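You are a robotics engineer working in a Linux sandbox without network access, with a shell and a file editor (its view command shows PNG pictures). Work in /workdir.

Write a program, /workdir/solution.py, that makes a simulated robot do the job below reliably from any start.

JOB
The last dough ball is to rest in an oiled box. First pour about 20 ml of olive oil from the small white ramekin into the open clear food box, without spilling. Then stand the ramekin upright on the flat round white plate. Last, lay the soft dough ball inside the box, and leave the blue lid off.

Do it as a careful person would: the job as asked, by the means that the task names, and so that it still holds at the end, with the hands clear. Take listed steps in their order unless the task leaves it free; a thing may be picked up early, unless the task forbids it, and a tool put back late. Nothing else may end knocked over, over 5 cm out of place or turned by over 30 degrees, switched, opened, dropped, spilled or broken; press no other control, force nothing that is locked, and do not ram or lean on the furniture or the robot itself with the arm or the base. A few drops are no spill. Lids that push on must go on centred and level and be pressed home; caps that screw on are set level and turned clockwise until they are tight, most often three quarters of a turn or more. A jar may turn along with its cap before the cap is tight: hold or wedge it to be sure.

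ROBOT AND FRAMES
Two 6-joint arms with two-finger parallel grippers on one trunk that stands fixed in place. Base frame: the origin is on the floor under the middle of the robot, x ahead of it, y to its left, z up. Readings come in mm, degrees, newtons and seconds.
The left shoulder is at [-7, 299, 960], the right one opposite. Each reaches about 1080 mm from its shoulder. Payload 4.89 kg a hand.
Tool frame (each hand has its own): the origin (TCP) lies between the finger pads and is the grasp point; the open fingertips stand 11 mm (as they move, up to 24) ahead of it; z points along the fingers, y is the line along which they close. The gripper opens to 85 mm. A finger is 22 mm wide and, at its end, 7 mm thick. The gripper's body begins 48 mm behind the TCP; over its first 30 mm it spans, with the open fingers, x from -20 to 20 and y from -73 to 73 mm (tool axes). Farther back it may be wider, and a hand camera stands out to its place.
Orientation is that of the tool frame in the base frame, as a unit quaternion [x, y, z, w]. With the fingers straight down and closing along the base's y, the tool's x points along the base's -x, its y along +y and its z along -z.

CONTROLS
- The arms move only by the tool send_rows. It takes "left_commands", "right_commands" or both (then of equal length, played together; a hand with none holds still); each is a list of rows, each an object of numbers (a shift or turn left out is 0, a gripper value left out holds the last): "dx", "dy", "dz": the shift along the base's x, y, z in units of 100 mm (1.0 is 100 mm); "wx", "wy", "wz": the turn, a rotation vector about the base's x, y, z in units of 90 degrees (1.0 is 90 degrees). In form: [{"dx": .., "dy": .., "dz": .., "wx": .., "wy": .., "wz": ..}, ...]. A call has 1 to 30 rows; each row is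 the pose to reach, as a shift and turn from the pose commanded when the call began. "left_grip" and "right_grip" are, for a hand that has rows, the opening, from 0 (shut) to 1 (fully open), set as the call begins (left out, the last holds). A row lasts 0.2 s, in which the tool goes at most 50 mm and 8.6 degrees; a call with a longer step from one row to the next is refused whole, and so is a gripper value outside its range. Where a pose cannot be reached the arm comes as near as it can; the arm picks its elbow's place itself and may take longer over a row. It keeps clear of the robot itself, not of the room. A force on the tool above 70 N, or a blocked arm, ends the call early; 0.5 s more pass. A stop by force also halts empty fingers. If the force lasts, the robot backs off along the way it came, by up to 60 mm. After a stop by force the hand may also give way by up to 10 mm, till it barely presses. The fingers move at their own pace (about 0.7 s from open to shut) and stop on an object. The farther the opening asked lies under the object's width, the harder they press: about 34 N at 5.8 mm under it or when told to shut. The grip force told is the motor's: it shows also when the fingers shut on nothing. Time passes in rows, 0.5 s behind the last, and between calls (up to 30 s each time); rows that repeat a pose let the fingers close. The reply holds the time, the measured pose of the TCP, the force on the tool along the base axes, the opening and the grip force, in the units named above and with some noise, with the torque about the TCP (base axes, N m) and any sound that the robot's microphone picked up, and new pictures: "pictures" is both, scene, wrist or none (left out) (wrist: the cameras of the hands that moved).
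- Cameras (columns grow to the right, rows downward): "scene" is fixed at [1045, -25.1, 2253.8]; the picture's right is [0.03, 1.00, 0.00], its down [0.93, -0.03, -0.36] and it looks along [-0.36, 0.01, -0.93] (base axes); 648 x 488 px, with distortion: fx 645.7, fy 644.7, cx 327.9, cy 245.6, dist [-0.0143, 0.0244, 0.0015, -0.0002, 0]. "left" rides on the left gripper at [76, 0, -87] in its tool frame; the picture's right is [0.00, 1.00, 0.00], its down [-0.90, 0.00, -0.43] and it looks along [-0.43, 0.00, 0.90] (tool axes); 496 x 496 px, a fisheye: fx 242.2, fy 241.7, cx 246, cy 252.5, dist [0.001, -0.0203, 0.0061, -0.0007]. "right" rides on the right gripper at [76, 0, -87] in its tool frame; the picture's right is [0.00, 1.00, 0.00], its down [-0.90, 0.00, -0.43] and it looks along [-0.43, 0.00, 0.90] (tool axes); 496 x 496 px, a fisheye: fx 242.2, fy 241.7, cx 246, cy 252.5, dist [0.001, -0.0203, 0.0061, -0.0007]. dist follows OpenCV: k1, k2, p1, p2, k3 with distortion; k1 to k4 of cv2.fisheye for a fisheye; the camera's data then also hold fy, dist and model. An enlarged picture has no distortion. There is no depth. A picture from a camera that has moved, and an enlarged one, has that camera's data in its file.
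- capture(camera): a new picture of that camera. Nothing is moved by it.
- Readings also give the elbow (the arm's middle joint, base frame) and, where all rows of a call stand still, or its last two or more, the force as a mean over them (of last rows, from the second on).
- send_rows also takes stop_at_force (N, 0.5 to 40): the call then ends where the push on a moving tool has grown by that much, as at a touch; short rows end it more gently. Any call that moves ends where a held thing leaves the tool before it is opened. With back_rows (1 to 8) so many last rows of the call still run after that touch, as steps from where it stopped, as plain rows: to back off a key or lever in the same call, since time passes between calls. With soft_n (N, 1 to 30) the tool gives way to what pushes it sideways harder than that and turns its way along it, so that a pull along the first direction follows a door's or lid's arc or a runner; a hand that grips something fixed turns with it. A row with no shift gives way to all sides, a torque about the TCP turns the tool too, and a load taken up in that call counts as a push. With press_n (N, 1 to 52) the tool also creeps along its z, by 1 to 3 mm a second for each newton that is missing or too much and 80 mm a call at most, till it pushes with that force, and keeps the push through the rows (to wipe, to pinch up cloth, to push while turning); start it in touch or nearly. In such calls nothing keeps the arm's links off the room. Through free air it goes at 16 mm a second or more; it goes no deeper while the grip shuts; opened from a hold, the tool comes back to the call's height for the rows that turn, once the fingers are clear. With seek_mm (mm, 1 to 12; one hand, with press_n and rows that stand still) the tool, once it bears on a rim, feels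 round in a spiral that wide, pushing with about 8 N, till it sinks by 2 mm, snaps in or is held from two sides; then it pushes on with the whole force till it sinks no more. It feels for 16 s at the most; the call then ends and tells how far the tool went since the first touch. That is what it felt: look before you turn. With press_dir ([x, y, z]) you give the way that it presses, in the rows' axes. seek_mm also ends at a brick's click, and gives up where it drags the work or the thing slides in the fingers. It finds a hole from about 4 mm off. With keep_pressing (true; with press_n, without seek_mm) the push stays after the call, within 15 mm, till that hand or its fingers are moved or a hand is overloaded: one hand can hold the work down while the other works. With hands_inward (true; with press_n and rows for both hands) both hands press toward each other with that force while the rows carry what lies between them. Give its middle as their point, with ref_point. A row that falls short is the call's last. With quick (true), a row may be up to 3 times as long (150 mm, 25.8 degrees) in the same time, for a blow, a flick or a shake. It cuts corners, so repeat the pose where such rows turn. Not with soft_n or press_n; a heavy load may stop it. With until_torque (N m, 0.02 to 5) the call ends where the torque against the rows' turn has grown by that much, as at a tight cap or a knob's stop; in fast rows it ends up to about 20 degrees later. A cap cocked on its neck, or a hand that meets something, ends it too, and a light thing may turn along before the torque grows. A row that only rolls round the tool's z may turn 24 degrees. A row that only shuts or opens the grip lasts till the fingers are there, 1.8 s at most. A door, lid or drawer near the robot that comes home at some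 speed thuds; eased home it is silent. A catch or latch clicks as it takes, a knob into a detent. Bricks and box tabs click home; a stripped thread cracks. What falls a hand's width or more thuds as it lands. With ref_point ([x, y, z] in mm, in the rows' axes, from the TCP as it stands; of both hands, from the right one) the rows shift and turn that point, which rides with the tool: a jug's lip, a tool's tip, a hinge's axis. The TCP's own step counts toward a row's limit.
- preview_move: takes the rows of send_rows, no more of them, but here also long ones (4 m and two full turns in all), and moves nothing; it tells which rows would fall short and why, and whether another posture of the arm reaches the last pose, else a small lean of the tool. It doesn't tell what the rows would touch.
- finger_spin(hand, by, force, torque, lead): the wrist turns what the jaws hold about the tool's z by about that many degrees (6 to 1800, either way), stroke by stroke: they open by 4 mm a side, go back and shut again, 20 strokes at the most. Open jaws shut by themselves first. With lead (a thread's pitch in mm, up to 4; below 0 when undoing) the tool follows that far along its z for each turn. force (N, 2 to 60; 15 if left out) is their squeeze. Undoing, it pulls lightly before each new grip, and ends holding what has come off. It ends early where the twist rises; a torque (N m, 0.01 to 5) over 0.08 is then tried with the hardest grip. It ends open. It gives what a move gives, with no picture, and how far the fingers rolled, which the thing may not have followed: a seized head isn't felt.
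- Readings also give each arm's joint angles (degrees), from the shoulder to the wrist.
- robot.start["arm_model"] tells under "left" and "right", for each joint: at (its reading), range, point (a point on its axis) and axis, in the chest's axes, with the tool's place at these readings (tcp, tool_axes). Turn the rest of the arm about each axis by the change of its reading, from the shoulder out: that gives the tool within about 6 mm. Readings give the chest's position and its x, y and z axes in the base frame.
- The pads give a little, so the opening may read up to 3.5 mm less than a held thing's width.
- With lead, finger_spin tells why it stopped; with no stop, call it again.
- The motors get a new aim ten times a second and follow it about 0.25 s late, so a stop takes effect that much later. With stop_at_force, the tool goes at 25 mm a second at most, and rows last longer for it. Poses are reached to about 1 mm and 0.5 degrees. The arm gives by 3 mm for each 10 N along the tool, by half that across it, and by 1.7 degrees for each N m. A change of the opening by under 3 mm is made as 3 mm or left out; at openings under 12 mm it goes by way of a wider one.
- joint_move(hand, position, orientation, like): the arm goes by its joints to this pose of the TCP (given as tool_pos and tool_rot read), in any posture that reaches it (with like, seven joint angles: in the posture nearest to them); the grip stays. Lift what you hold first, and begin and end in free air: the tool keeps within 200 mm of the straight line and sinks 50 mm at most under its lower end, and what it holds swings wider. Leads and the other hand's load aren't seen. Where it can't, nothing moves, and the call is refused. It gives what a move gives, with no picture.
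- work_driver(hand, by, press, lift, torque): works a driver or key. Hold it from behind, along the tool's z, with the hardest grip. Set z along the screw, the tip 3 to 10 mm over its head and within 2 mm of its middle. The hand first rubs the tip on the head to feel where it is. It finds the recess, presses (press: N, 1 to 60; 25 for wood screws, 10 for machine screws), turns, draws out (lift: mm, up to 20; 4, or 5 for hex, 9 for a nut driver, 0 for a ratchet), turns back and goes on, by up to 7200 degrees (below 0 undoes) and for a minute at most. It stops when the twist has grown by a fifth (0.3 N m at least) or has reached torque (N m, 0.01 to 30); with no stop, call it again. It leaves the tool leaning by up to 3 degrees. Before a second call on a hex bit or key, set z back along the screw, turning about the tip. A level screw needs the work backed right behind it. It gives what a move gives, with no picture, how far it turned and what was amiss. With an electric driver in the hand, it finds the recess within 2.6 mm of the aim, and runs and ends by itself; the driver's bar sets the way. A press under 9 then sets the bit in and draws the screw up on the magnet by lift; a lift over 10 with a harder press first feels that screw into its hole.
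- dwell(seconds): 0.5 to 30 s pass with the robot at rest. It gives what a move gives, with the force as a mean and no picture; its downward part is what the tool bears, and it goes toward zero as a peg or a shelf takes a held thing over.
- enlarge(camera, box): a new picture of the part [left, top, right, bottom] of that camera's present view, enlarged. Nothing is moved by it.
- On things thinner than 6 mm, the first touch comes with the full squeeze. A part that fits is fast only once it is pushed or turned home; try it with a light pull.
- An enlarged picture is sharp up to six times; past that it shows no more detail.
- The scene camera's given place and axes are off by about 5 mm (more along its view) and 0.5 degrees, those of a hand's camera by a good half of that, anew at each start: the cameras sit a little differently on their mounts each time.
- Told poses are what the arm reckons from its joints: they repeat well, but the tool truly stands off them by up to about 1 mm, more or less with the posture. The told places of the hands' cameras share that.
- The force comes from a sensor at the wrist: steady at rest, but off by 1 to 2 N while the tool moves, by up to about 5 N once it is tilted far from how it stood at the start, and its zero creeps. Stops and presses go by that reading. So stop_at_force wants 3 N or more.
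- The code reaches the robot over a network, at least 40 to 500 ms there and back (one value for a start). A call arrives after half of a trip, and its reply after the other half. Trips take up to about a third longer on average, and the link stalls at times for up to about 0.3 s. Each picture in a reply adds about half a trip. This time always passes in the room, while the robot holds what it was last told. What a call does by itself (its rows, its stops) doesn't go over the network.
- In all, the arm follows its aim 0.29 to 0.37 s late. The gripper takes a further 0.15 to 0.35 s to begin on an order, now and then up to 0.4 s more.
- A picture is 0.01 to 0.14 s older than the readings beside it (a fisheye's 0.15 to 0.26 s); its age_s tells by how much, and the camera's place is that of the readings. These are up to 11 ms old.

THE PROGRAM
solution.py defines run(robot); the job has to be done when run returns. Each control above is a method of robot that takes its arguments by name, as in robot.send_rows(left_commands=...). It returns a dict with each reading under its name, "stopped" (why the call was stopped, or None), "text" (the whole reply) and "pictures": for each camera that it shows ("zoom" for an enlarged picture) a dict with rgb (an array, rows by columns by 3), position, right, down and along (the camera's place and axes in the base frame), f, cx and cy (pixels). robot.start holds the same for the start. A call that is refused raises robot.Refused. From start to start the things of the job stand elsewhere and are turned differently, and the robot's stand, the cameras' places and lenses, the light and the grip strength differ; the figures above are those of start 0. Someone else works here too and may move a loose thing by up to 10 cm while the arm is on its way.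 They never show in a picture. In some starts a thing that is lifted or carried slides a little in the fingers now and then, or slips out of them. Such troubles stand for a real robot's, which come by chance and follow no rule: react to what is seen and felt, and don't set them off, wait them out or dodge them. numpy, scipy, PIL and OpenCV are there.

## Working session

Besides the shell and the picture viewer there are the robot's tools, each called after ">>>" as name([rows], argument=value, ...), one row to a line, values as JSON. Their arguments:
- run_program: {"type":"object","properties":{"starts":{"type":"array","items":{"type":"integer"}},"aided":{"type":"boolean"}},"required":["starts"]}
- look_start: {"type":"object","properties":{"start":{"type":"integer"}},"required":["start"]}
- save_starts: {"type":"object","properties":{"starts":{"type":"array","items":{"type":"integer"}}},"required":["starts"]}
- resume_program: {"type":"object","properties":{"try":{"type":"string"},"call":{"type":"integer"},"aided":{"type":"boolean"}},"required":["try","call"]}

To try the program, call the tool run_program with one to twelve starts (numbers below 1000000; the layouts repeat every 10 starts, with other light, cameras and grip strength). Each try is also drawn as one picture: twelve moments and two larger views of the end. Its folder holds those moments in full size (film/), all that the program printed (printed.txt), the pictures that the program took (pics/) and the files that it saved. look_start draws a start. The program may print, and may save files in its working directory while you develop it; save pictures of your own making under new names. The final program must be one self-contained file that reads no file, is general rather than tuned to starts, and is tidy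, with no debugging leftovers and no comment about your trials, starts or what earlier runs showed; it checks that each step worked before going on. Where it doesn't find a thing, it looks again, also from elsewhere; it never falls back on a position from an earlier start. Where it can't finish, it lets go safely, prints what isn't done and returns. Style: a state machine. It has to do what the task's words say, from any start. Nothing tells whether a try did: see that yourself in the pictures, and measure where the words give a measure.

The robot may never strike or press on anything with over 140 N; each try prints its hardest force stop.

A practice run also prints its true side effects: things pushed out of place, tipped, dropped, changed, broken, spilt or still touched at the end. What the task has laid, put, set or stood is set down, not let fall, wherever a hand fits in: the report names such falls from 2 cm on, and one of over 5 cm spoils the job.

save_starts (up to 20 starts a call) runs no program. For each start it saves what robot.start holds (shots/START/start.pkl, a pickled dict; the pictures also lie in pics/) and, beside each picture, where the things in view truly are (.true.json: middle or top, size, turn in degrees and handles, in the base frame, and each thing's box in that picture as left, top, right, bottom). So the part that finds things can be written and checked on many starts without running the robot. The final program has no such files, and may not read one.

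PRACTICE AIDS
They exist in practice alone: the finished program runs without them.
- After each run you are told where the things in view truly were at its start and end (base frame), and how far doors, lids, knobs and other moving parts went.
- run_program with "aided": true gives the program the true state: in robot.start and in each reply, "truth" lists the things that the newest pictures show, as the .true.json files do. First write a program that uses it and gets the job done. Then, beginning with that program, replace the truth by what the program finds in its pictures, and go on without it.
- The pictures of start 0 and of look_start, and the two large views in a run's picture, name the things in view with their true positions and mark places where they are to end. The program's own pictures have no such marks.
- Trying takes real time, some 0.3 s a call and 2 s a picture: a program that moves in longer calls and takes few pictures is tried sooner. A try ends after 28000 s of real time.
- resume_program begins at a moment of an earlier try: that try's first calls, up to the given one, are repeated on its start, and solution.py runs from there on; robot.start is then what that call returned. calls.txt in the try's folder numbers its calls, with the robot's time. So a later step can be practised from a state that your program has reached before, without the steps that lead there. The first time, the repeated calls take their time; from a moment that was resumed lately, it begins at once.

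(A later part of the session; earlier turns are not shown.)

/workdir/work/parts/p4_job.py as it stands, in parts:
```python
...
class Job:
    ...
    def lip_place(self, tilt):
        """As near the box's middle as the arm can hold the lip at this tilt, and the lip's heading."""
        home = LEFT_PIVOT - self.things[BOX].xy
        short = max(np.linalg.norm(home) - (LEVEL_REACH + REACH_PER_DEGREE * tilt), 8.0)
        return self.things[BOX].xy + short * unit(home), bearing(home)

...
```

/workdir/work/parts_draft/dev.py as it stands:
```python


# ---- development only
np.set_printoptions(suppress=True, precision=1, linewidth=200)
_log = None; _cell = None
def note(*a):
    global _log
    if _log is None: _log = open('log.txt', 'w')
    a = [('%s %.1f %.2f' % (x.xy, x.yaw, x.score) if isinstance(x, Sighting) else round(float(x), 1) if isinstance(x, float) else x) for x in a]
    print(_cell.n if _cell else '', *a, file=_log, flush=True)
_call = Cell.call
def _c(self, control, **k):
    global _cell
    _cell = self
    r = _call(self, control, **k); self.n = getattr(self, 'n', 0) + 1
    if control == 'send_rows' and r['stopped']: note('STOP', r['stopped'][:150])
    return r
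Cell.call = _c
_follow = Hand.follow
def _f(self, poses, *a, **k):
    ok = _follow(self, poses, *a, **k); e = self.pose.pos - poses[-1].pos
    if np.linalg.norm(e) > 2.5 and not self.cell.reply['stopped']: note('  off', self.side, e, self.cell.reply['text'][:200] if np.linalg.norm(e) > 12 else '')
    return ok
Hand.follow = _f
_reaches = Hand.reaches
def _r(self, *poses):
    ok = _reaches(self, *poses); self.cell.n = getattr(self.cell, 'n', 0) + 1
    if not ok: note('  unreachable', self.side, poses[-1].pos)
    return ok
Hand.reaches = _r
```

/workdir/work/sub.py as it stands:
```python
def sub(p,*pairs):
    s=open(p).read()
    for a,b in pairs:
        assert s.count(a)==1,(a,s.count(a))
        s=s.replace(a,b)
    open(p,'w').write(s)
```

```bash
cd /workdir; cat work/parts/p2_cup.py work/parts/p3_robot.py
```

```text
# ---------------------------------------------------------------- the ramekin close up

def edge_outline(view, cup, edge, spokes):
    """Pixels and outward image normals of one of the ramekin's edges, as the camera sees it."""
    spokes = unit(spokes - np.outer(spokes @ cup.axis, cup.axis))
    core = cup.rim + edge.height * cup.axis + edge.radius * spokes
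    across = unit(np.cross(np.cross(cup.axis, spokes), core - view.origin))
    across *= np.sign((across * spokes).sum(1, keepdims=True))
    points = core + edge.rounding * across
    pixels = view.project(points)
    return pixels, unit(view.project(points + across) - pixels)


def off_gripper(view):
    """Mask of the pixels that don't show the dark gripper."""
    bright = blur(view.rgb.max(-1), 1.0)
    dark = ndimage.binary_opening(bright < 0.33 * np.percentile(bright, 90), iterations=3)
    return ~ndimage.binary_dilation(dark, iterations=4)


class CupFit:
    """Fits the pose of the ramekin between the fingers to its edges in the hand camera's picture."""

    def __init__(self, view, guess, fingers):
        self.view, self.guess = view, guess
        self.clear = off_gripper(view).astype(np.float32)
        green = view.log[..., 1] - view.log[..., 2]
        warm = view.log[..., 0] - view.log[..., 2]
        dry = blur(cv2.dilate(green, np.ones((7, 7))), 2) < np.median(green) + 0.2
        self.slopes = {sigma: [np.gradient(blur(view.log.mean(-1), sigma))[::-1],
                               [g * dry for g in np.gradient(blur(warm, sigma + 0.5))[::-1]]]
                       for sigma in (1.2, 3.0)}
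        spokes = ring(guess.axis, 150)
        spokes = spokes[spokes @ unit(fingers - guess.rim) < 0.75]
        sight = view.origin - guess.rim
        side = spokes @ unit(sight - (sight @ guess.axis) * guess.axis)
        self.spokes = [spokes[(side >= edge.side[0]) & (side <= edge.side[1])] for edge in CUP_EDGES]
        self.tilts = ring(guess.axis, 4)[:2]

    def cup(self, x):
        return Cup(self.guess.rim + x[:3], turn(x[3:] @ self.tilts, 1).apply(self.guess.axis))

    def outlines(self, x):
        cup = self.cup(x)
        return [edge_outline(self.view, cup, *part) for part in zip(CUP_EDGES, self.spokes)]

    def strength(self, edge, pixels, normals, sigma=1.2):
        value = sum(weight * (sample(gx, pixels) * normals[..., 0] + sample(gy, pixels) * normals[..., 1])
                    for weight, (gx, gy) in zip((edge.bright, edge.warm), self.slopes[sigma]) if weight)
        return value * sample(self.clear, pixels) * self.view.shows(pixels)

    def support(self, x):
        """For each edge, how well the picture bears it out, from -1 to 1."""
        return np.array([soft(self.strength(edge, *line), 0.01).sum()
                         / max(sample(self.clear, line[0]).sum(), 12)
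                         for edge, line in zip(CUP_EDGES, self.outlines(x))])

    def rough_poses(self, span, count=5):
        """Good poses within `span` mm and degrees of the guess, from an evolving swarm."""
        steps = [self.outlines(step) for step in np.eye(5)]
        probes = []
        for i, (pixels, normals) in enumerate(self.outlines(np.zeros(5))):
            pick = np.linspace(0, len(pixels) - 1, 14).astype(int)
            rates = np.stack([step[i][0] - pixels for step in steps], -1)
            probes.append((CUP_EDGES[i], pixels[pick], normals[pick], rates[pick]))
        random = np.random.default_rng(0)
        poses = random.uniform(-span, span, (24000, 5))
        for keep, spread in ((600, 1.0), (300, 0.5), (300, 0.0)):
            total = sum(soft(self.strength(edge, pixels + np.einsum('pij,nj->npi', rates, poses),
                                           normals, 3.0), 0.005).sum(1)
                        for edge, pixels, normals, rates in probes)
            best = poses[np.argsort(-total)[:keep]]
            poses = np.concatenate([best + random.normal(0, spread, best.shape) * min(i, 1) for i in range(16)])
        chosen = []
        for pose in best:
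            if all(np.linalg.norm(pose - other) > 3 for other in chosen):
                chosen.append(pose)
        return chosen[:count]

    def marks(self, x, reach):
        """The strongest edge pixel within reach of each outline point, and whether it counts."""
        offsets = np.arange(-reach, reach + 0.1, 0.5)
        seen, counts = [], []
        for edge, (pixels, normals) in zip(CUP_EDGES, self.outlines(x)):
            lines = pixels[:, None] + offsets[:, None] * normals[:, None]
            value = self.strength(edge, lines, normals[:, None]) * (1 - 0.5 * (offsets / reach) ** 2)
            seen.append(lines[np.arange(len(lines)), value.argmax(1)])
            counts.append(soft(np.maximum(value.max(1), 0), 0.012) * sample(self.clear, pixels))
        return np.concatenate(seen), np.concatenate(counts)

    def misses(self, x, seen):
        pixels, normals = map(np.concatenate, zip(*self.outlines(x)))
        return ((seen - pixels) * normals).sum(1)

    def refine(self, x):
        for reach in (9, 6, 4, 3):
            seen, counts = self.marks(x, reach)
            x = least_squares(lambda p: np.r_[self.misses(p, seen) * counts, 0.1 * (p - x)],
                              x, loss='soft_l1', f_scale=reach / 5, max_nfev=8).x
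        return x

    def best(self, span):
        return max(map(self.refine, [np.zeros(5), *self.rough_poses(span)]),
                   key=lambda x: self.support(x) @ [1, 1, 1, 1, 0.3, 0.3])


def fit_cup(view, guess, fingers, span):
    """The held ramekin's pose, or None unless the picture bears out its first four edges."""
    fit = CupFit(view, guess, fingers)
    x = fit.best(span)
    return fit.cup(x) if fit.support(x)[:4].min() > 0.68 else None


def oil_volume(tilt, level):
    """Oil in the tilted ramekin with its surface `level` above the middle of the floor."""
    x = (np.arange(200) + 0.5) / 100 * CUP_BORE - CUP_BORE
    depth = (level + x * np.sin(np.radians(tilt))) / np.cos(np.radians(tilt))
    return float((np.maximum(depth, 0) * 2 * np.sqrt(CUP_BORE ** 2 - x * x)).sum() * CUP_BORE / 1e5)


def tilt_to_keep(volume):
    """The tilt at which the ramekin keeps this much oil and lets the rest run over its lip."""
    def surplus(tilt):
        a = np.radians(tilt)
        return oil_volume(tilt, LIP_HEIGHT * np.cos(a) - LIP_RADIUS * np.sin(a)) - volume
    return brentq(surplus, 0, 88) if surplus(88) < 0 else 88.0


def oil_readings(view, cup):
    """The oil in the tilted ramekin, read off its edge on the floor and on the wall where they show."""
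    pixels = np.stack(np.meshgrid(*(np.arange(n) for n in view.size)), -1).reshape(-1, 2)
    rays = view.rays(pixels)
    eye = view.origin - cup.rim
    eye_up, ray_up = eye @ cup.axis, rays @ cup.axis
    eye_flat, ray_flat = eye - eye_up * cup.axis, rays - np.outer(ray_up, cup.axis)

    def radius_at(height):
        return np.linalg.norm(eye_flat + ray_flat * ((height - eye_up) / ray_up)[:, None], axis=1)

    a, b, c = (ray_flat ** 2).sum(1), ray_flat @ eye_flat, eye_flat @ eye_flat - CUP_BORE ** 2
    to_wall = (np.sqrt(np.maximum(b * b - a * c, 0)) - b) / a
    to_floor = (CUP_FLOOR - eye_up) / ray_up
    hits = view.origin + rays * np.minimum(to_wall, to_floor)[:, None]
    height = hits[:, 2] - (cup.rim + CUP_FLOOR * cup.axis)[2]
    depth = (hits - cup.rim) @ cup.axis

    green = blur(view.log[..., 1] - view.log[..., 2], 1.0).ravel()
    clear = off_gripper(view).ravel()
    seen = clear & (radius_at(-3.0) < CUP_BORE - 1)
    white = np.median(green[(np.abs(radius_at(-1.0) - CUP_WALL_RADIUS) < 1) & clear])
    wet = green > white + 0.09
    readings = []
    for part in (radius_at(CUP_FLOOR) < CUP_BORE - 3, (depth > CUP_FLOOR + 3) & (depth < CUP_STEP)):
        h, w = height[seen & part], wet[seen & part]
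        if min(w.sum(), (~w).sum()) >= 300:
            order = np.argsort(h)
            level = h[order][np.cumsum(np.where(w[order], 1, -1)).argmax()]
            readings.append(oil_volume(angle_between(cup.axis, UP), level))
    return readings


# ---------------------------------------------------------------- the robot

class Setback(Exception):
    """A step went wrong, but may work at another try."""


class Unfinished(Exception):
    """The job can't go on."""


class Pose(namedtuple('Pose', 'pos rot')):
    """A pose of a TCP."""

    def shifted(self, shift):
        return Pose(self.pos + shift, self.rot)

    def at_height(self, z):
        return Pose(at_height(self.pos, z), self.rot)

    def to_base(self, cup):
        return Cup(self.pos + self.rot.apply(cup.rim), self.rot.apply(cup.axis))

    def to_tool(self, cup):
        return Cup(self.rot.inv().apply(cup.rim - self.pos), self.rot.inv().apply(cup.axis))


def tool_turn(yaw, lean=0.0):
    """Fingers down, then leant toward the heading `yaw`; the camera is on the opposite side."""
    return turn(UP, yaw) * turn([0, 1, 0], -lean) * FINGERS_DOWN


def viewpoint(target, yaw, slant, distance):
    """The pose from which a hand's camera sees `target` past the fingers, `slant` off the vertical."""
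    rot = tool_turn(yaw, max(slant - 20.0, 0.0))
    sight = np.sin(np.radians(slant)) * heading(yaw) - np.cos(np.radians(slant)) * UP
    return Pose(target - distance * sight - rot.apply(CAMERA_ON_TOOL), rot)


def eased(count):
    """Fractions of a move that starts and ends gently."""
    t = np.arange(1, count + 1) / count
    return t * t * (3 - 2 * t)


class Cell:
    """The robot with its latest readings, its hands and its cameras."""

    def __init__(self, robot):
        self.robot, self.reply = robot, robot.start
        self.left, self.right = Hand(self, 'left'), Hand(self, 'right')
        self.lenses = {name: View(picture) for name, picture in robot.start['pictures'].items()}
        self.scene_error = np.zeros(2)
        self.mounts = {}
        for hand in (self.left, self.right):
            lens, (pos, rot) = self.lenses[hand.side], hand.pose
            self.mounts[hand.side] = hand, rot.inv().apply(lens.origin - pos), rot.inv().apply(lens.axes)

    def call(self, control, **arguments):
        self.reply = {**self.reply, **getattr(self.robot, control)(**arguments)}
        return self.reply

    def wait(self, seconds):
        self.call('dwell', seconds=seconds)

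    def view(self, camera, picture):
        view = View(picture)
        if camera == 'scene':
            view.origin[:2] -= self.scene_error
        return view

    def picture(self, camera):
        return self.view(camera, self.call('capture', camera=camera)['pictures'][camera])

    def close_up(self, camera, point, radius):
        """An enlarged view of the ball of this radius round a point, or the whole view."""
        lens = self.lenses[camera]
        if camera in self.mounts:
            hand, origin, axes = self.mounts[camera]
            lens.origin, lens.axes = hand.pose.pos + hand.pose.rot.apply(origin), hand.pose.rot.apply(axes)
        outline = lens.project(point + radius * ring(unit(point - lens.origin), 24))
        low, high = np.maximum(outline.min(0), 0), np.minimum(outline.max(0), lens.size)
        if (high - low).min() < 40 or (high - low).max() > 0.75 * lens.size[0]:
            return self.picture(camera)
        try:
            reply = self.call('enlarge', camera=camera, box=[int(v) for v in (*low, *high)])
        except self.robot.Refused:
            return self.picture(camera)
        return self.view(camera, reply['pictures']['zoom'])


class Hand:
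    """One arm. `aim` is the commanded pose, from which the rows of a call are counted."""

    def __init__(self, cell, side):
        self.cell, self.side = cell, side
        self.aim = self.pose

    def reading(self, name):
        return self.cell.reply[f'{self.side}_{name}']

    @property
    def pose(self):
        return Pose(np.array(self.reading('tool_pos'), float), Rotation.from_quat(self.reading('tool_rot')))

    @property
    def opening(self):
        return self.reading('gripper_width')

    def lift_force(self):
        """Upward force on the tool at rest."""
        self.cell.wait(0.6)
        return self.reading('mean force')[2]

    def rows(self, poses):
        steps = [np.r_[(pos - self.aim.pos) / 100, (rot * self.aim.rot.inv()).as_rotvec(degrees=True) / 90]
                 for pos, rot in poses]
        return [dict(zip(('dx', 'dy', 'dz', 'wx', 'wy', 'wz'), map(float, step))) for step in steps]

    def reaches(self, *poses):
        """Whether the arm can go through these poses, one after the other."""
        try:
            reply = self.cell.robot.preview_move(**{f'{self.side}_commands': self.rows(poses)})
        except self.cell.robot.Refused:
            return False
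        return 'every row is in reach' in reply['text']

    def follow(self, poses, opening=None, hold=2, **options):
        """Plays the poses as rows; False if the hand was stopped or fell short."""
        poses = list(poses) + [poses[-1]] * hold
        if opening is not None:
            options[f'{self.side}_grip'] = opening / FULL_OPENING
        for first in range(0, len(poses), 30):
            chunk = poses[first:first + 30]
            reply = self.cell.call('send_rows', **{f'{self.side}_commands': self.rows(chunk)}, **options)
            short = 'out of reach' in reply['text'] or np.linalg.norm(self.pose.pos - chunk[-1].pos) > 12
            if reply['stopped'] or short:
                self.aim = self.pose
                return False
            self.aim = chunk[-1]
        return True

    def go(self, goal, speed=220.0, spin=38.0, **options):
        """Moves in a straight line at up to `speed` mm/s and `spin` degrees/s; False if it fell short."""
        shift, twist = goal.pos - self.aim.pos, (goal.rot * self.aim.rot.inv()).as_rotvec(degrees=True)
        count = int(np.ceil(1.5 * max(np.linalg.norm(shift) / speed, np.linalg.norm(twist) / spin, 1e-3) / ROW_TIME))
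        return self.follow([Pose(self.aim.pos + t * shift, turn(twist, t) * self.aim.rot)
                            for t in eased(count)], **options)

    def move(self, goal, **options):
        """A straight move that has to arrive."""
        if not (self.reaches(goal) and self.go(goal, **options)):
            raise Setback(f'the {self.side} hand did not get where it was sent')

    def touch(self, goal, force, speed):
        """Goes toward the goal till it feels this force; False if it felt nothing."""
        self.go(goal, speed=speed, stop_at_force=force)
        return bool(self.cell.reply['stopped'])

    def set_opening(self, opening, seconds=1.2):
        return self.follow([self.aim], opening=opening, hold=int(seconds / ROW_TIME))

    def travel(self, goal, **options):
        """Goes to a pose by way of the free air above the things; False if it can't."""
        top = max(CRUISE_Z, goal.pos[2])
        route = [goal.at_height(top)] + [goal] * bool(top > goal.pos[2])
        if self.aim.pos[2] < CRUISE_Z - 5:
            route.insert(0, self.aim.at_height(CRUISE_Z))
        return self.reaches(*route) and all(self.go(pose, **options) for pose in route)

    def park(self):
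        self.travel(Pose(np.array(PARK[self.side]), tool_turn(0)))
```

```bash
cd /workdir; cat work/parts/p4_job.py
```

```text
# ---------------------------------------------------------------- keeping track of the things

# A finder's score counts from `sure` on; at the thing's known place, where a hand may hide much
# of it, from `faint` on.
Thing = namedtuple('Thing', 'name finder z radius sure faint')
BOX = Thing('food box', find_box, BOX_RIM_Z - 20, 120.0, 0.64, 0.38)
PLATE = Thing('plate', find_plate, PLATE_RIM_Z, 105.0, 0.76, 0.42)
RAMEKIN = Thing('ramekin', find_cup, TABLE_Z + 35, 55.0, 0.66, 0.45)
DOUGH = Thing('dough ball', find_dough, DOUGH_EDGE_Z, 85.0, 0.76, 0.55)


class Tracker(dict):
    """Where each thing was last seen, and the ways to look for it again."""

    def __init__(self, cell):
        super().__init__()
        self.cell = cell

    def unmoved(self, thing, found):
        turned = abs((found.yaw - self[thing].yaw + 90) % 180 - 90) if thing is BOX else 0
        return gap(found.xy, self[thing].xy) < UNMOVED and turned < 8

    def spot(self, thing, camera, near, reach=MOVED_AT_MOST):
        """The thing as one camera shows it within reach of a place, or None."""
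        view = self.cell.close_up(camera, at_height(near, thing.z), thing.radius + 0.8 * reach)
        nothing = Sighting(near, 0.0, 0.0)
        best = next(thing.finder(view, near, reach), nothing)
        if thing in self:
            same = best
            if not self.unmoved(thing, best):
                same = next(thing.finder(view, self[thing].xy, UNMOVED / 2), nothing)
            if self.unmoved(thing, same) and same.score >= max(thing.faint, best.score - 0.1):
                return same
        return best if best.score >= thing.sure else None

    def first_sight(self, thing, cameras):
        for camera in cameras:
            found = self.spot(thing, camera, self[thing].xy)
            if found:
                return found
        raise Setback(f'the {thing.name} is out of sight')

    def stations(self, thing, hand, views):
        """Takes a free hand's camera to one station after another."""
        for view in views:
            if hand.travel(viewpoint(at_height(self[thing].xy, thing.z), *view), opening=FULL_OPENING):
                yield hand.side

    def locate(self, thing, hand, views):
        """Measures a thing's place with a free hand's camera."""
        self[thing] = self.first_sight(thing, self.stations(thing, hand, views))

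    def watch(self, thing, hand):
        """Posts a free hand where its camera sees a thing from the side."""
        return self.first_sight(thing, chain(self.stations(thing, hand, SIDE_VIEWS[hand.side]), ['scene']))

    def moved(self, thing, cameras, free_hand=None):
        """Whether a thing has been moved since it was last seen; notes its new place."""
        if free_hand:
            cameras = chain(cameras, self.stations(thing, free_hand, SIDE_VIEWS[free_hand.side]))
        found = self.first_sight(thing, cameras)
        if self.unmoved(thing, found):
            return False
        self[thing] = found
        return True

    def overviews(self):
        """Yields the scene camera, then each hand's camera from places high over the table."""
        yield 'scene'
        for lean in (5.0, 25.0):
            for hand in (self.cell.left, self.cell.right):
                for y in np.sign(PARK[hand.side][1]) * np.array([330.0, 120.0]):
                    if hand.travel(Pose(np.array([560.0, y, 1300.0]), tool_turn(0, lean)), opening=FULL_OPENING):
                        yield hand.side
                hand.park()
            yield 'scene'

    def search(self, thing):
        """Finds a thing anywhere on the table. Both hands have to be free."""
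        self.pop(thing, None)
        for camera in self.overviews():
            for candidate in list(thing.finder(self.cell.picture(camera), np.array(TABLE_MIDDLE), np.inf))[:3]:
                found = self.spot(thing, camera, candidate.xy, 40.0)
                if found:
                    self[thing] = found
                    if camera != 'scene':
                        getattr(self.cell, camera).park()
                    return
        raise Unfinished(f'the {thing.name} is nowhere to be seen')

    def align_scene_camera(self, rough):
        """Takes the scene camera's error from the places it gave for things measured since."""
        errors = [xy - self[thing].xy for thing, xy in rough.items() if gap(xy, self[thing].xy) < 28]
        if errors:
            self.cell.scene_error += np.mean(errors, 0)

    def inside_box(self, point):
        """How far within the box's rim a point lies, seen from above; negative outside."""
        length, width, corner = BOX_RIM
        local = turn(UP, -self[BOX].yaw).apply(at_height(point[:2] - self[BOX].xy, 0))
        over = np.abs(local[:2]) - [length - corner, width - corner]
        return corner - np.linalg.norm(np.maximum(over, 0)) - min(over.max(), 0)


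# ---------------------------------------------------------------- the job

POUR, STAND, LAY = 'pour the oil into the box', 'stand the ramekin on the plate', 'lay the dough in the box'


def cup_pose(held, rim, lip_heading, tilt=0.0):
    """The pose that puts the held ramekin's rim there, tilted away from the fingers."""
    lip = unit(np.cross(held.axis, np.cross([0, 1, 0], held.axis)))
    in_tool = Rotation.from_matrix(np.column_stack([lip, np.cross(held.axis, lip), held.axis]))
    rot = turn(UP, lip_heading) * turn([0, 1, 0], tilt) * in_tool.inv()
    return Pose(rim - rot.apply(held.rim), rot)


class Pinch(namedtuple('Pinch', 'yaw lean roll')):
    """How the right hand stands over the dough: leant toward `yaw`, then rolled about its fingers."""

    def pose(self, xy, tip_z, opening=PINCH_GAP):
        """The pose that puts the fingertips there."""
        rot = tool_turn(self.yaw, self.lean) * turn(UP, -self.roll)
        ahead = np.interp(opening, [0, 20, 40, 60, 85], [24.0, 23.7, 21.8, 18.3, 11.0])
        return Pose(at_height(xy, tip_z) - ahead * rot.apply(UP), rot)


class Job:
    """The state machine. Each state returns the next one; a setback leads back to `survey`."""

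    def __init__(self, robot):
        self.cell = Cell(robot)
        self.left, self.right = self.cell.left, self.cell.right
        self.things = Tracker(self.cell)
        self.to_do = [POUR, STAND, LAY]
        self.held = None     # the ramekin in the left tool's frame, while it is held
        self.pinch = None    # the right hand's way of holding the dough, while it is held
        self.dough_pinched = False
        self.oil_at_first = self.oil_left = None
        self.stroke = None   # the left hand's pose at the end of its last pouring stroke

    def work(self):
        state, visits = self.survey, Counter()
        while state:
            visits[state] += 1
            if visits[state] > MOST_VISITS:
                raise Unfinished('too many tries')
            try:
                state = state()
            except (Setback, self.cell.robot.Refused) as trouble:
                print(f'Setback: {trouble}.')
                state = self.survey

    def let_go(self):
        """Sets down what the hands hold, opens them and draws them back."""
        if self.held:
            if self.grips_wall():
                self.put_ramekin_back()
            self.left.set_opening(CUP_OPENING)
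        if self.pinch:
            if self.grips_dough():
                self.put_dough_back()
            self.right.set_opening(RELEASE_OPEN, 2.0)
        self.held = self.pinch = self.stroke = None
        for hand in (self.left, self.right):
            if hand.aim.pos[2] < CARRY_Z:
                hand.go(hand.aim.at_height(CARRY_Z), speed=50)
            hand.park()

    def survey(self):
        """Finds the things, with both hands out of the way, and goes on where the job stands."""
        things = self.things
        self.let_go()
        for thing in (BOX, DOUGH) + (PLATE, RAMEKIN) * (STAND in self.to_do):
            things.search(thing)
        if STAND not in self.to_do:
            return self.check_dough
        if POUR not in self.to_do:
            return self.check_ramekin
        rough = {thing: things[thing].xy for thing in (PLATE, BOX)}
        things.locate(PLATE, self.left, TOP_VIEWS)
        things.locate(BOX, self.right, TOP_VIEWS)
        things.align_scene_camera(rough)
        things.watch(BOX, self.right)
        return self.take_ramekin

    # ------------------------------------------------------------ holding the ramekin

    def grips_wall(self):
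        return WALL_OPENINGS[0] < self.left.opening < WALL_OPENINGS[1]

    def cup_now(self):
        return self.left.pose.to_base(self.held)

    def level_pose(self, xy, z, lip_heading=None):
        """The held ramekin upright with its rim there; unless told, the hand keeps its heading."""
        if lip_heading is None:
            lip_heading = bearing(self.left.aim.rot.apply([0, 1, 0]))
        return cup_pose(self.held, at_height(xy, z), lip_heading)

    def look_in_hand(self):
        """Measures how the ramekin sits between the fingers, and returns the picture."""
        if not self.grips_wall():
            raise Setback('the ramekin is not between the fingers')
        for span in (9.0, 6.0, 13.0, 18.0):
            guess = self.cup_now()
            view = self.cell.close_up('left', guess.rim - 14 * guess.axis, 47.0 + max(span, 9.0))
            cup = fit_cup(view, guess, self.left.pose.pos, span)
            if cup:
                break
        else:
            raise Setback('the ramekin cannot be made out between the fingers')
        self.held = self.left.pose.to_tool(cup)
        return view

    def check_hold(self):
        self.look_in_hand()
        if (self.held.rim[2] - CUP_AS_GRIPPED.rim[2] > SLIDE_AT_MOST
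                or angle_between(self.held.axis, CUP_AS_GRIPPED.axis) > SWING_AT_MOST):
            raise Setback('the ramekin has slid too far in the fingers')

    def put_ramekin_back(self):
        """Lowers the ramekin at its old place, or on the plate if something stands there now."""
        things, rim = self.things, self.cup_now().rim
        place = things[RAMEKIN].xy
        if things.inside_box(place) > -60 or gap(place, things[PLATE].xy) < PLATE_RADIUS + CUP_RADIUS:
            place = things[PLATE].xy
        if gap(rim, place) > UNMOVED:
            self.left.go(self.level_pose(rim, CARRY_Z), speed=80, spin=20)
            self.left.go(self.level_pose(place, CARRY_Z), speed=140)
        self.left.touch(self.level_pose(place, TABLE_Z + CUP_HEIGHT - 10), 4, 20)

    def grip_pose(self, lip_heading, above=0.0):
        return cup_pose(CUP_AS_GRIPPED, at_height(self.things[RAMEKIN].xy, TABLE_Z + CUP_HEIGHT + above), lip_heading)

    def choose_lip_heading(self):
        """A side to pinch the ramekin from that is in reach and, if possible, clear of the box."""
        headings = LIP_HEADING + np.array([0, 25, -25, 50, -50, 80, -80, 110, -110])
        for angle in sorted(headings, key=lambda a: self.things.inside_box(self.grip_pose(a).pos) > -50):
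            if self.left.reaches(*(self.grip_pose(angle, above) for above in (80, 0, 140))):
                return angle
        raise Unfinished('the ramekin is out of reach')

    def take_ramekin(self):
        hand, things = self.left, self.things
        things.locate(RAMEKIN, hand, CUP_VIEWS)
        lip_heading = self.choose_lip_heading()
        hand.move(self.grip_pose(lip_heading, 80), opening=CUP_OPENING)
        aimed, things[RAMEKIN] = things[RAMEKIN], things.first_sight(RAMEKIN, ['left'])
        if gap(aimed.xy, things[RAMEKIN].xy) > UNMOVED:
            return self.take_ramekin
        hand.move(self.grip_pose(lip_heading, 36), speed=100)
        if things.moved(RAMEKIN, ['left']):
            return self.take_ramekin
        if hand.touch(self.grip_pose(lip_heading), 6, 35):
            raise Setback('the fingers met something on their way down')
        self.held = CUP_AS_GRIPPED
        hand.set_opening(0, 1.6)
        self.check_hold()
        hand.move(hand.aim.shifted(15 * UP), speed=25)
        self.check_hold()
        hand.move(self.level_pose(things[RAMEKIN].xy, CARRY_Z), speed=80)
        self.check_hold()
        return self.carry_to_box if POUR in self.to_do else self.stand_ramekin

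    # ------------------------------------------------------------ pouring

    def lip_place(self, tilt):
        """As near the box's middle as the arm can hold the lip at this tilt, and the lip's heading."""
        home = LEFT_PIVOT - self.things[BOX].xy
        short = max(np.linalg.norm(home) - (LEVEL_REACH + REACH_PER_DEGREE * tilt), 8.0)
        return self.things[BOX].xy + short * unit(home), bearing(home)

    def pour_pose(self, tilt):
        """The lip at its place and the ramekin's foot just higher than the box."""
        (xy, lip_heading), a = self.lip_place(tilt), np.radians(tilt)
        lip = at_height(xy, CARRY_Z - (CUP_HEIGHT + 20) * (1 - np.cos(a)))
        rim = lip - CUP_RADIUS * (np.cos(a) * heading(lip_heading) - np.sin(a) * UP)
        return cup_pose(self.held, rim, lip_heading, tilt)

    def tip(self, tilt, rate):
        """Tips the ramekin over the box, either way, at up to `rate` degrees/s."""
        start = angle_between(self.cup_now().axis, UP)
        count = max(int(np.ceil(1.5 * abs(tilt - start) / rate / ROW_TIME)), 1)
        if not (self.left.go(self.pour_pose(start), speed=80, spin=12, hold=0)
                and self.left.follow([self.pour_pose(start + t * (tilt - start)) for t in eased(count)])):
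            raise Setback('the left hand was stopped while it tipped the ramekin')

    def box_moved(self):
        return self.things.moved(BOX, ['right', 'scene'], self.right)

    def carry_to_box(self):
        self.box_moved()
        self.left.move(self.pour_pose(0), speed=140)
        self.check_hold()
        return self.carry_to_box if self.box_moved() else self.gauge_oil

    def read_oil(self):
        """The oil in the ramekin, once its edges on the floor and on the wall agree."""
        for tilt in GAUGE_TILT + np.array([0, 0, 4, 7]):
            self.tip(tilt, 20)
            self.cell.wait(1.5)
            readings = oil_readings(self.look_in_hand(), self.cup_now())
            if len(readings) == 2 and np.ptp(readings) < 5:
                return float(np.mean(readings))
        raise Setback('the oil in the ramekin cannot be gauged')

    def gauge_oil(self):
        self.oil_left = self.read_oil()
        if self.oil_at_first is None:
            self.oil_at_first = self.oil_left
        if self.oil_at_first - self.oil_left < OIL_WANTED - OIL_SHORT_AT_MOST:
            return self.pour
        self.to_do.remove(POUR)
        self.tip(0, 12)
        return self.stand_ramekin

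    def pour(self):
        """One stroke, aimed a little shy. A later one allows for how far the last one missed."""
        tilt = tilt_to_keep(self.oil_at_first - OIL_WANTED + 0.8)
        if self.stroke:
            reached = angle_between(self.stroke.to_base(self.held).axis, UP)
            tilt += np.clip(reached - tilt_to_keep(self.oil_left), -3, 5)
        brink = tilt_to_keep(self.oil_left) - 5
        if self.things.inside_box(self.lip_place(brink)[0]) < 25:
            raise Unfinished('the box is too far away to pour into')
        if not self.left.reaches(*map(self.pour_pose, np.linspace(brink, tilt, 4))):
            raise Setback('the arm cannot tip the ramekin that far')
        self.tip(brink, 12)
        self.check_hold()
        if self.box_moved():
            self.tip(0, 12)
            return self.carry_to_box
        self.tip(tilt, 4)
        self.cell.wait(4.5)
        self.stroke = self.left.pose
        return self.gauge_oil

    # ------------------------------------------------------------ the plate

    def plate_moved(self):
        return self.things.moved(PLATE, ['scene', 'left', 'right'], self.right)

    def stand_ramekin(self):
        hand, things = self.left, self.things
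        self.plate_moved()
        for lip_heading in LIP_HEADING + np.array([0, 25, -25, 50, -50]):
            if hand.reaches(*(self.level_pose(things[PLATE].xy, z, lip_heading) for z in (CARRY_Z, PLATE_RIM_Z))):
                break
        hand.move(self.level_pose(things[PLATE].xy, CARRY_Z, lip_heading), speed=160)
        self.look_in_hand()
        if self.plate_moved():
            return self.stand_ramekin
        hand.move(self.level_pose(things[PLATE].xy, PLATE_RIM_Z + CUP_HEIGHT + 12), speed=80)
        if self.plate_moved():
            hand.move(self.level_pose(self.cup_now().rim, CARRY_Z), speed=80)
            return self.stand_ramekin
        touched = hand.touch(self.level_pose(things[PLATE].xy, TABLE_Z + CUP_HEIGHT - 10), 4, 14)
        if not touched or self.cup_now().rim[2] > PLATE_FLOOR_Z + CUP_HEIGHT + 13:
            raise Setback('the ramekin did not come down on the floor of the plate')
        things[RAMEKIN] = things[PLATE]
        hand.set_opening(CUP_OPENING)
        self.held = None
        hand.move(hand.aim.shifted(70 * UP), speed=60)
        return self.check_ramekin

    def check_ramekin(self):
        things = self.things
        things.locate(PLATE, self.left, TOP_VIEWS)
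        things.locate(RAMEKIN, self.left, CUP_VIEWS)
        if gap(things[RAMEKIN].xy, things[PLATE].xy) > OFF_MIDDLE_AT_MOST:
            return self.take_ramekin
        self.to_do.remove(STAND)
        return self.take_dough

    # ------------------------------------------------------------ the dough

    def grips_dough(self):
        return self.right.reading('grasp_force') > 3

    def put_dough_back(self):
        """Lowers the dough at its old place."""
        hand, place = self.right, self.things[DOUGH].xy
        if gap(hand.aim.pos, place) > 40:
            hand.go(hand.aim.shifted(max(DOUGH_CARRY_Z + 24 - hand.aim.pos[2], 0) * UP), speed=60)
            hand.go(self.pinch.pose(place - 60 * heading(self.pinch.yaw)[:2], DOUGH_CARRY_Z), speed=140)
        hand.touch(self.pinch.pose(place, PINCH_Z), LAY_FORCE, 35)

    def choose_pinch(self):
        """The least lean that reaches the dough. Dough that a pinch has made oval is pinched lengthwise."""
        dough = self.things[DOUGH]
        yaw = bearing(dough.xy - RIGHT_PIVOT) - 8
        roll = (dough.yaw - yaw) % 180 - 90 if self.dough_pinched else 0.0
        for lean in LEANS:
            pinch = Pinch(yaw, lean, roll if lean < 10 else 0.0)
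            if self.right.reaches(*(pinch.pose(dough.xy + 8 * heading(yaw)[:2], PINCH_Z + z) for z in (95, -6))):
                return pinch
        raise Unfinished('the dough is out of reach')

    def take_dough(self):
        hand, things = self.right, self.things
        things.locate(BOX, hand, TOP_VIEWS)
        things.locate(DOUGH, hand, DOUGH_VIEWS)
        aside = things.watch(BOX, self.left)
        if gap(aside.xy, things[BOX].xy) < 2 * UNMOVED:
            things[BOX] = things[BOX]._replace(xy=(things[BOX].xy + aside.xy) / 2)
        pinch = self.choose_pinch()
        hand.move(pinch.pose(things[DOUGH].xy, DOUGH_TOP_Z + 62, PINCH_OPEN), opening=PINCH_OPEN)
        aimed, things[DOUGH] = things[DOUGH], things.first_sight(DOUGH, ['right'])
        if gap(aimed.xy, things[DOUGH].xy) > UNMOVED:
            return self.take_dough
        xy = things[DOUGH].xy
        hand.move(pinch.pose(xy, DOUGH_TOP_Z + 10, PINCH_OPEN), speed=100)
        if things.moved(DOUGH, ['right', 'left', 'scene']):
            return self.take_dough
        unloaded = hand.lift_force()
        if hand.touch(pinch.pose(xy, PINCH_Z, PINCH_OPEN), 25, 35):
            raise Setback('the fingers met something hard')
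        self.pinch, self.dough_pinched = pinch, True
        hand.go(pinch.pose(xy, PINCH_Z - 2), speed=10, opening=PINCH_GAP, hold=12)
        hand.move(hand.aim.shifted(45 * UP), speed=30)
        if unloaded - hand.lift_force() < DOUGH_WEIGHS_AT_LEAST or not self.grips_dough():
            raise Setback('the dough did not come up')
        hand.move(pinch.pose(xy - 60 * heading(pinch.yaw)[:2], DOUGH_CARRY_Z), speed=80)
        return self.lay_dough

    def check_carrying(self):
        if not self.grips_dough():
            raise Setback('the dough has slipped out of the fingers')

    def lay_dough(self):
        hand, things, cameras = self.right, self.things, ['left', 'scene']
        self.check_carrying()
        things.moved(BOX, cameras, self.left)
        box = things[BOX]
        yaws = [box.yaw - self.pinch.roll + half + skew
                for half in (-360, -180, 0, 180) for skew in (-DOUGH_SKEW, DOUGH_SKEW)]
        for yaw in sorted(yaws, key=lambda angle: abs(angle - self.pinch.yaw)):
            over = self.pinch._replace(yaw=yaw)
            if hand.reaches(over.pose(box.xy, DOUGH_CARRY_Z), over.pose(box.xy, PINCH_Z)):
                break
        hand.move(over.pose(box.xy, DOUGH_CARRY_Z), speed=140, spin=25)
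        if things.moved(BOX, cameras, self.left):
            return self.lay_dough
        loaded = hand.lift_force()
        self.check_carrying()
        hand.move(over.pose(box.xy, BOX_RIM_Z + 45), speed=60)
        hand.touch(over.pose(box.xy, BOX_FLOOR_Z + 15), LAY_FORCE, 35)
        if hand.pose.pos[2] > over.pose(box.xy, BOX_RIM_Z - 12).pos[2]:
            raise Setback('the dough did not go down into the box')
        resting = hand.aim
        for _ in range(3):
            hand.set_opening(RELEASE_OPEN, 2.0)
            hand.go(resting.shifted(20 * UP), speed=20)
            if hand.lift_force() - loaded > DOUGH_WEIGHS_AT_LEAST:
                break
            hand.go(resting, speed=20)
        self.pinch, things[DOUGH] = None, box
        hand.move(resting.shifted(110 * UP), speed=40)
        return self.check_dough

    def check_dough(self):
        things = self.things
        things.locate(BOX, self.right, TOP_VIEWS)
        things.locate(DOUGH, self.right, TOP_VIEWS[:1] + DOUGH_VIEWS)
        if gap(things[DOUGH].xy, things[BOX].xy) > OFF_MIDDLE_AT_MOST:
            return self.take_dough
        self.to_do.remove(LAY)
        return None


def run(robot):
    job = Job(robot)
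    try:
        job.work()
    except Unfinished as reason:
        print(f'Giving up: {reason}.')
    job.let_go()
    if job.oil_at_first is not None:
        print(f'Oil poured: {job.oil_at_first - job.oil_left:.1f} of {job.oil_at_first:.1f} ml.')
    print('Not done: ' + '; '.join(job.to_do) + '.' if job.to_do else 'All done.')
```

```bash
cd /workdir; cat work/parts/dev.py work/parts/inject.py work/parts/reach.py
```

```text
# ---- development only
np.set_printoptions(suppress=True, precision=1, linewidth=200)
_log = None; _n = 0
def note(*a):
    global _log
    if _log is None: _log = open('log.txt', 'w')
    a = [('%s %.1f %.2f' % (x.xy, x.yaw, x.score) if isinstance(x, Sighting) else round(float(x), 1) if isinstance(x, float) else x) for x in a]
    print(_n, *a, file=_log, flush=True)
def _wrap(owner, name, after):
    f = owner[name] if isinstance(owner, dict) else getattr(owner, name)
    def g(*a, **k):
        r = f(*a, **k); after(r, *a, **k); return r
    g.__name__ = name
    if isinstance(owner, dict): owner[name] = g
    else: setattr(owner, name, g)
def _called(r, self, control, **k):
    global _n; _n += 1
    if control == 'send_rows' and r['stopped']: note('STOP', r['stopped'][:110])
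    if control == 'send_rows' and 'out of reach' in r['text']: note('SHORT', r['text'][r['text'].find('out of reach')-12:][:200])
_wrap(Cell, 'call', _called)
def _reached(ok, self, *poses):
    global _n; _n += 1
    if not ok: note('  unreachable', self.side, poses[-1].pos)
_wrap(Hand, 'reaches', _reached)
def _followed(ok, self, poses, *a, **k):
    e = self.pose.pos - poses[-1].pos
    if (np.linalg.norm(e) > 8 or not ok) and not self.cell.reply['stopped']: note('  off', self.side, e, self.cell.reply['text'][-600:] if not ok else '')
_wrap(Hand, 'follow', _followed)
_wrap(Hand, 'touch', lambda r, self, *a: note('touch', self.side, r, self.pose.pos))
_wrap(Hand, 'lift_force', lambda r, self: note('force', r, 'open', self.opening, 'grip', self.reading('grasp_force')))
_wrap(Tracker, 'spot', lambda r, self, thing, camera, *a: note('spot', thing.name, camera, r))
_wrap(Tracker, 'moved', lambda r, self, thing, *a: r and note('MOVED', thing.name))
_wrap(Tracker, 'align_scene_camera', lambda r, self, *a: note('scene error', self.cell.scene_error))
_wrap(globals(), 'oil_readings', lambda r, view, cup: note('oil', np.array(r), 'cup', np.round(cup.rim, 2).tolist(), np.round(cup.axis, 5).tolist()))
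_wrap(CupFit, 'best', lambda x, fit, span: note('fit', span, (fit.support(x) * 10).round(), 'x', x, 'rim z', fit.cup(x).rim[2], 'tilt', angle_between(fit.cup(x).axis, UP)))
_wrap(Job, 'look_in_hand', lambda r, self: note('  held', self.held.rim, self.held.axis[:2] * 57.3, self.left.opening, self.left.reading('grasp_force')))
def _state(name):
    f = getattr(Job, name)
    def g(self):
        note('==', name)
        try: return f(self)
        except (Setback, Unfinished) as e:
            note('!!', e); raise
    setattr(Job, name, g)
for _s in 'survey take_ramekin carry_to_box gauge_oil pour stand_ramekin check_ramekin take_dough lay_dough check_dough let_go'.split(): _state(_s)


# ---- fault injection, development only
import os, re
_m = re.findall(r'start(\d+)', os.getcwd() + ' ' + os.path.realpath('.'))
_START = int(_m[-1]) if _m else None
_done = set()
def _once(key):
    if key in _done: return False
    _done.add(key); note('INJECT', key); return True
def _before(owner, name, f):
    g = getattr(owner, name)
    def h(self, *a, **k):
        f(self, *a, **k); return g(self, *a, **k)
    setattr(owner, name, h)
def _fool(job, thing, dx, dy, dyaw=0):
    s = job.things[thing]; job.things[thing] = Sighting(s.xy + [dx, dy], s.yaw + dyaw, s.score)
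def _scenario(k):
    if k == 0:   # the ramekin slips out after the short lift; the dough after its first lift
        n = [0]
        def a(job):
            n[0] += 1
            if n[0] == 2 and _once('slip cup'): job.left.set_opening(20); job.left.go(job.left.aim.shifted(20 * UP)); job.left.set_opening(0)
        _before(Job, 'check_hold', a)
        def b(job):
            if job.pinch and job.right.aim.pos[2] < 1010 and _once('slip dough'): job.right.set_opening(70, 2); job.right.go(job.right.aim.shifted(20 * UP)); job.right.set_opening(PINCH_GAP); job.cell.wait(.6)
        _before(Job, 'grips_dough', b)
    if k == 1:   # setbacks while holding, over the box
        def a(job):
            if abs(angle_between(job.cup_now().axis, UP) - 38) < 6 and _once('setback at brink'): raise Setback('injected')
        _before(Job, 'check_hold', a)
        def b(job):
            if job.things.inside_box(job.right.aim.pos) > 30 and _once('setback over box'): raise Setback('injected')
        _before(Job, 'check_carrying', b)
    if k == 2:   # the ramekin and the dough are not where they were measured
        _wrap(Job, 'choose_lip_heading', lambda r, job: _once('cup') and _fool(job, RAMEKIN, -40, 80))
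        _wrap(Job, 'choose_pinch', lambda r, job: _once('dough') and _fool(job, DOUGH, -80, 50))
    if k == 3:   # the box and the plate are not where they were measured when the hand arrives
        _wrap(Job, 'box_moved', lambda r, job: _once('box') and _fool(job, BOX, 70, 60, 10))
        _wrap(Job, 'plate_moved', lambda r, job: _once('plate') and _fool(job, PLATE, 20, -90))
        g = Tracker.moved
        def m(t, thing, cameras, hand=None):
            r = g(t, thing, cameras, hand)
            if thing is BOX and hand and hand.side == 'left' and _once('box2'): t[BOX] = t[BOX]._replace(xy=t[BOX].xy + [40, -50])
            return r
        Tracker.moved = m
    if k == 4:   # the scene camera shows nothing
        g = Cell.view
        def v(cell, camera, picture):
            return g(cell, camera, {**picture, 'rgb': np.full_like(picture['rgb'], 128)} if camera == 'scene' else picture)
        Cell.view = v
    if k == 5: globals()['OIL_WANTED'] = 28.0
    if k == 6: globals()['OIL_WANTED'] = 8.0
    if k == 7:   # small moves
        _wrap(Job, 'choose_lip_heading', lambda r, job: _once('cup') and _fool(job, RAMEKIN, 18, -12))
        _wrap(Job, 'box_moved', lambda r, job: _once('box') and _fool(job, BOX, 0, -30))
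        _wrap(Job, 'plate_moved', lambda r, job: _once('plate') and _fool(job, PLATE, 25, 10))
        _wrap(Job, 'choose_pinch', lambda r, job: _once('dough') and _fool(job, DOUGH, -10, 25))
        g = Tracker.moved
        def m(t, thing, cameras, hand=None):
            r = g(t, thing, cameras, hand)
            if thing is BOX and hand and hand.side == 'left' and _once('box2'): t[BOX] = t[BOX]._replace(xy=t[BOX].xy + [0, 25])
            return r
        Tracker.moved = m
    if k == 8:   # setbacks at the plate, and a give-up with the dough in hand
        _wrap(Job, 'plate_moved', lambda r, job: job.cup_now().rim[2] < 1000 and _once('plate') and (_ for _ in ()).throw(Setback('injected')))
        def b(job):
            if _once('give up'): raise Unfinished('injected')
        _before(Job, 'check_carrying', b)
    if k == 9:   # the dough slips out on its way, and the ramekin is set down off the plate
        def b(job):
            if _once('slip dough'): job.right.go(job.right.aim.shifted(-50 * UP)); job.right.set_opening(70, 2); job.right.go(job.right.aim.shifted(50 * UP)); job.right.set_opening(PINCH_GAP); job.cell.wait(.6)
        _before(Job, 'check_carrying', b)
        def a(job):
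            if _once('setback after pour'): raise Setback('injected')
        _before(Job, 'stand_ramekin', a)
_run = run
def run(robot):
    if _START is None: print(os.getcwd()); return
    _scenario((_START // 10 + _START) % 10); print('scenario', (_START // 10 + _START) % 10)
    _run(robot)


def run(robot):
    job = Job(robot); L, R, T = job.left, job.right, job.things
    job.let_go(); job.held = CUP_AS_GRIPPED
    def first(hand, thing, views):
        for i, v in enumerate(views):
            if hand.reaches(viewpoint(at_height(T[thing].xy, thing.z), *v)): return str(i)
        return 'X'
    def table(name, thing, xs, ys, f):
        print(name, 'y =', list(ys))
        for x in xs:
            row = []
            for y in ys:
                T[thing] = Sighting(np.array([x, y], float), 30.0, 1); row.append(f())
            print(' ', x, ' '.join(r.ljust(12) for r in row))
    T[BOX] = Sighting(np.array([0, -900.]), 0, 1)
    def cup():
        try: h = '%d' % job.choose_lip_heading()
        except Unfinished: h = 'X'
        return first(L, RAMEKIN, CUP_VIEWS) + ' ' + h
    table('cup', RAMEKIN, (520, 680, 780, 840), (-140, -30, 100, 320), cup)
    def plate():
        h = next((str(a) for a in LIP_HEADING + np.array([0, 25, -25, 50, -50]) if L.reaches(*(job.level_pose(T[PLATE].xy, z, a) for z in (CARRY_Z, PLATE_RIM_Z)))), 'X')
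        return first(L, PLATE, TOP_VIEWS) + first(L, PLATE, CUP_VIEWS) + ' ' + h
    table('plate', PLATE, (480, 620, 750), (80, 300, 550), plate)
    def box():
        p = ''.join('+' if L.reaches(job.pour_pose(0), job.pour_pose(t)) else 'X' for t in (0.1, 27, 39, 58))
        d = '+' if R.reaches(Pinch(0, 8, 0).pose(T[BOX].xy, DOUGH_CARRY_Z), Pinch(0, 8, 0).pose(T[BOX].xy, PINCH_Z)) else 'X'
        return first(R, BOX, TOP_VIEWS) + first(R, BOX, SIDE_VIEWS['right']) + first(L, BOX, SIDE_VIEWS['left']) + p + d + '%d' % T.inside_box(job.lip_place(39)[0])
    table('box', BOX, (480, 600, 700, 785), (-355, -250, -120, 30), box)
    def dough():
        try: h = '%d' % job.choose_pinch().lean
        except Unfinished: h = 'X'
        return first(R, DOUGH, DOUGH_VIEWS) + ' ' + h
    table('dough', DOUGH, (735, 900, 970, 1035), (-380, -230, -80), dough)
```

```bash
cd /workdir; python3 - <<'E'
import sys; sys.path.insert(0,'work')
from sub import sub
sub('work/parts/p4_job.py',("self.lip_place(brink)[0]) < 25:","self.lip_place(brink)[0]) < 15:"))
E
sh work/build.sh dev.py inject.py; tail -3 solution.py
```

```text
    if _START is None: print(os.getcwd()); return
    _scenario((_START // 10 + _START) % 10); print('scenario', (_START // 10 + _START) % 10)
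    _run(robot)
```

>>> run_program(starts=[0,1,9,28,27])

```text
start 0: the program ran to its end; ended at 348 s after 219 calls; force stops 0; side effects: none; picture: runs/022_start0/film.png
truly, at the start (base frame, mm): oil ramekin middle [679.0, 12.0, 923.0], turned 70.0 degrees; food box middle [607.0, -184.0, 934.0], turned -2.0 degrees; side plate middle [650.0, 230.0, 910.0], turned -90.0 degrees; dough ball middle [885.0, -229.0, 917.0]
truly, at the end (base frame, mm): oil ramekin middle [646.0, 232.0, 929.0], turned 74.0 degrees; food box middle [606.0, -177.0, 934.0], turned -3.0 degrees; side plate middle [650.0, 230.0, 910.0], turned -90.0 degrees; dough ball middle [602.0, -175.0, 919.0]; lid middle [650.0, -450.0, 918.0], turned -90.0 degrees
truly, parts that move: kitchen scale tare button slides from 0 (shut) to 2 (open) mm: -0 at the start, -0 to -0 on the way, -0 at the end
scenario 0
Setback: the ramekin is not between the fingers.
Setback: the dough did not come up.
Oil poured: 19.4 of 34.1 ml.
All done.

start 1: the program ran to its end; ended at 357 s after 243 calls; force stops 0; side effects: none; picture: runs/022_start1/film.png
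truly, at the start (base frame, mm): oil ramekin middle [590.0, 100.0, 923.0], turned -90.0 degrees; food box middle [535.0, -72.0, 934.0], turned 76.0 degrees; side plate middle [563.0, 269.0, 910.0], turned -83.0 degrees; dough ball middle [835.0, -179.0, 917.0]; lid middle [600.0, -400.0, 918.0], turned -90.0 degrees; basil sprig middle [762.0, 413.0, 997.0], turned -111.0 degrees
truly, at the end (base frame, mm): oil ramekin middle [564.0, 270.0, 929.0], turned -89.0 degrees; food box middle [541.0, -74.0, 934.0], turned 77.0 degrees; side plate middle [563.0, 269.0, 910.0], turned -83.0 degrees; dough ball middle [538.0, -72.0, 920.0]; lid middle [600.0, -400.0, 918.0], turned -90.0 degrees; basil sprig middle [720.0, 476.0, 989.0], turned -85.0 degrees; basil sprig middle [762.0, 413.0, 997.0], turned -111.0 degrees; basil sprig middle [753.0, 504.0, 999.0], turned -103.0 degrees
scenario 1
Setback: injected.
Setback: injected.
Oil poured: 19.6 of 34.9 ml.
All done.

start 9: the program ran to its end; ended at 354 s after 275 calls; force stops 0; side effects: none; picture: runs/022_start9/film.png
truly, at the start (base frame, mm): oil ramekin middle [676.0, -26.0, 923.0], turned 159.0 degrees; food box middle [609.0, -253.0, 934.0], turned 49.0 degrees; side plate middle [650.0, 180.0, 910.0], turned -90.0 degrees; dough ball middle [885.0, -279.0, 917.0]; lid middle [650.0, -500.0, 918.0], turned -90.0 degrees
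truly, at the end (base frame, mm): oil ramekin middle [650.0, 180.0, 929.0], turned 140.0 degrees; food box middle [609.0, -253.0, 934.0], turned 49.0 degrees; side plate middle [650.0, 180.0, 910.0], turned -90.0 degrees; dough ball middle [826.0, -280.0, 930.0]; lid middle [650.0, -500.0, 918.0], turned -90.0 degrees
scenario 9
Setback: injected.
Setback: the dough has slipped out of the fingers.
Giving up: too many tries.
Oil poured: 20.8 of 34.0 ml.
Not done: lay the dough in the box.

start 28: the program ran to its end; ended at 395 s after 219 calls; force stops 0; side effects: none; picture: runs/022_start28/film.png
truly, at the start (base frame, mm): oil ramekin middle [547.0, 222.0, 923.0], turned -145.0 degrees; food box middle [527.0, -105.0, 934.0], turned -96.0 degrees; side plate middle [524.0, 447.0, 910.0], turned 93.0 degrees; dough ball middle [835.0, -179.0, 917.0]; basil sprig middle [762.0, 413.0, 997.0], turned -111.0 degrees; basil sprig middle [720.0, 476.0, 989.0], turned -85.0 degrees; basil sprig middle [753.0, 504.0, 999.0], turned -103.0 degrees; basil sprig middle [827.0, 444.0, 986.0], turned -92.0 degrees; wide glass middle [775.0, 466.0, 950.0], turned -90.0 degrees
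truly, at the end (base frame, mm): oil ramekin middle [526.0, 447.0, 929.0], turned -146.0 degrees; food box middle [523.0, -105.0, 934.0], turned -95.0 degrees; side plate middle [524.0, 447.0, 910.0], turned 93.0 degrees; dough ball middle [520.0, -102.0, 919.0]; lid middle [600.0, -400.0, 918.0], turned -90.0 degrees; basil sprig middle [720.0, 476.0, 989.0], turned -85.0 degrees; basil sprig middle [762.0, 413.0, 997.0], turned -111.0 degrees; basil sprig middle [753.0, 504.0, 999.0], turned -103.0 degrees
truly, parts that move: kitchen scale tare button slides from 0 (shut) to 2 (open) mm: -0 at the start, -0 to -0 on the way, -0 at the end
scenario 0
Setback: the ramekin is not between the fingers.
Setback: the dough did not come up.
Oil poured: 20.1 of 34.5 ml.
All done.

start 27: the program ran to its end; ended at 348 s after 222 calls; force stops 0; side effects: none; picture: runs/022_start27/film.png
truly, at the start (base frame, mm): oil ramekin middle [615.0, -43.0, 923.0], turned 78.0 degrees; food box middle [547.0, -254.0, 934.0], turned 10.0 degrees; side plate middle [527.0, 199.0, 910.0], turned 96.0 degrees; dough ball middle [835.0, -279.0, 917.0]; lid middle [600.0, -500.0, 918.0], turned -90.0 degrees
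truly, at the end (base frame, mm): oil ramekin middle [529.0, 200.0, 929.0], turned 64.0 degrees; food box middle [548.0, -259.0, 934.0], turned 10.0 degrees; side plate middle [527.0, 199.0, 910.0], turned 96.0 degrees; dough ball middle [557.0, -257.0, 924.0]; lid middle [600.0, -500.0, 918.0], turned -90.0 degrees; basil sprig middle [720.0, 376.0, 989.0], turned -85.0 degrees; basil sprig middle [753.0, 404.0, 999.0], turned -103.0 degrees; basil sprig middle [762.0, 313.0, 997.0], turned -111.0 degrees
truly, parts that move: kitchen scale tare button slides from 0 (shut) to 2 (open) mm: -0 at the start, -0 to -0 on the way, -0 at the end
scenario 9
Setback: injected.
Setback: the dough has slipped out of the fingers.
Oil poured: 18.8 of 34.2 ml.
All done.
```

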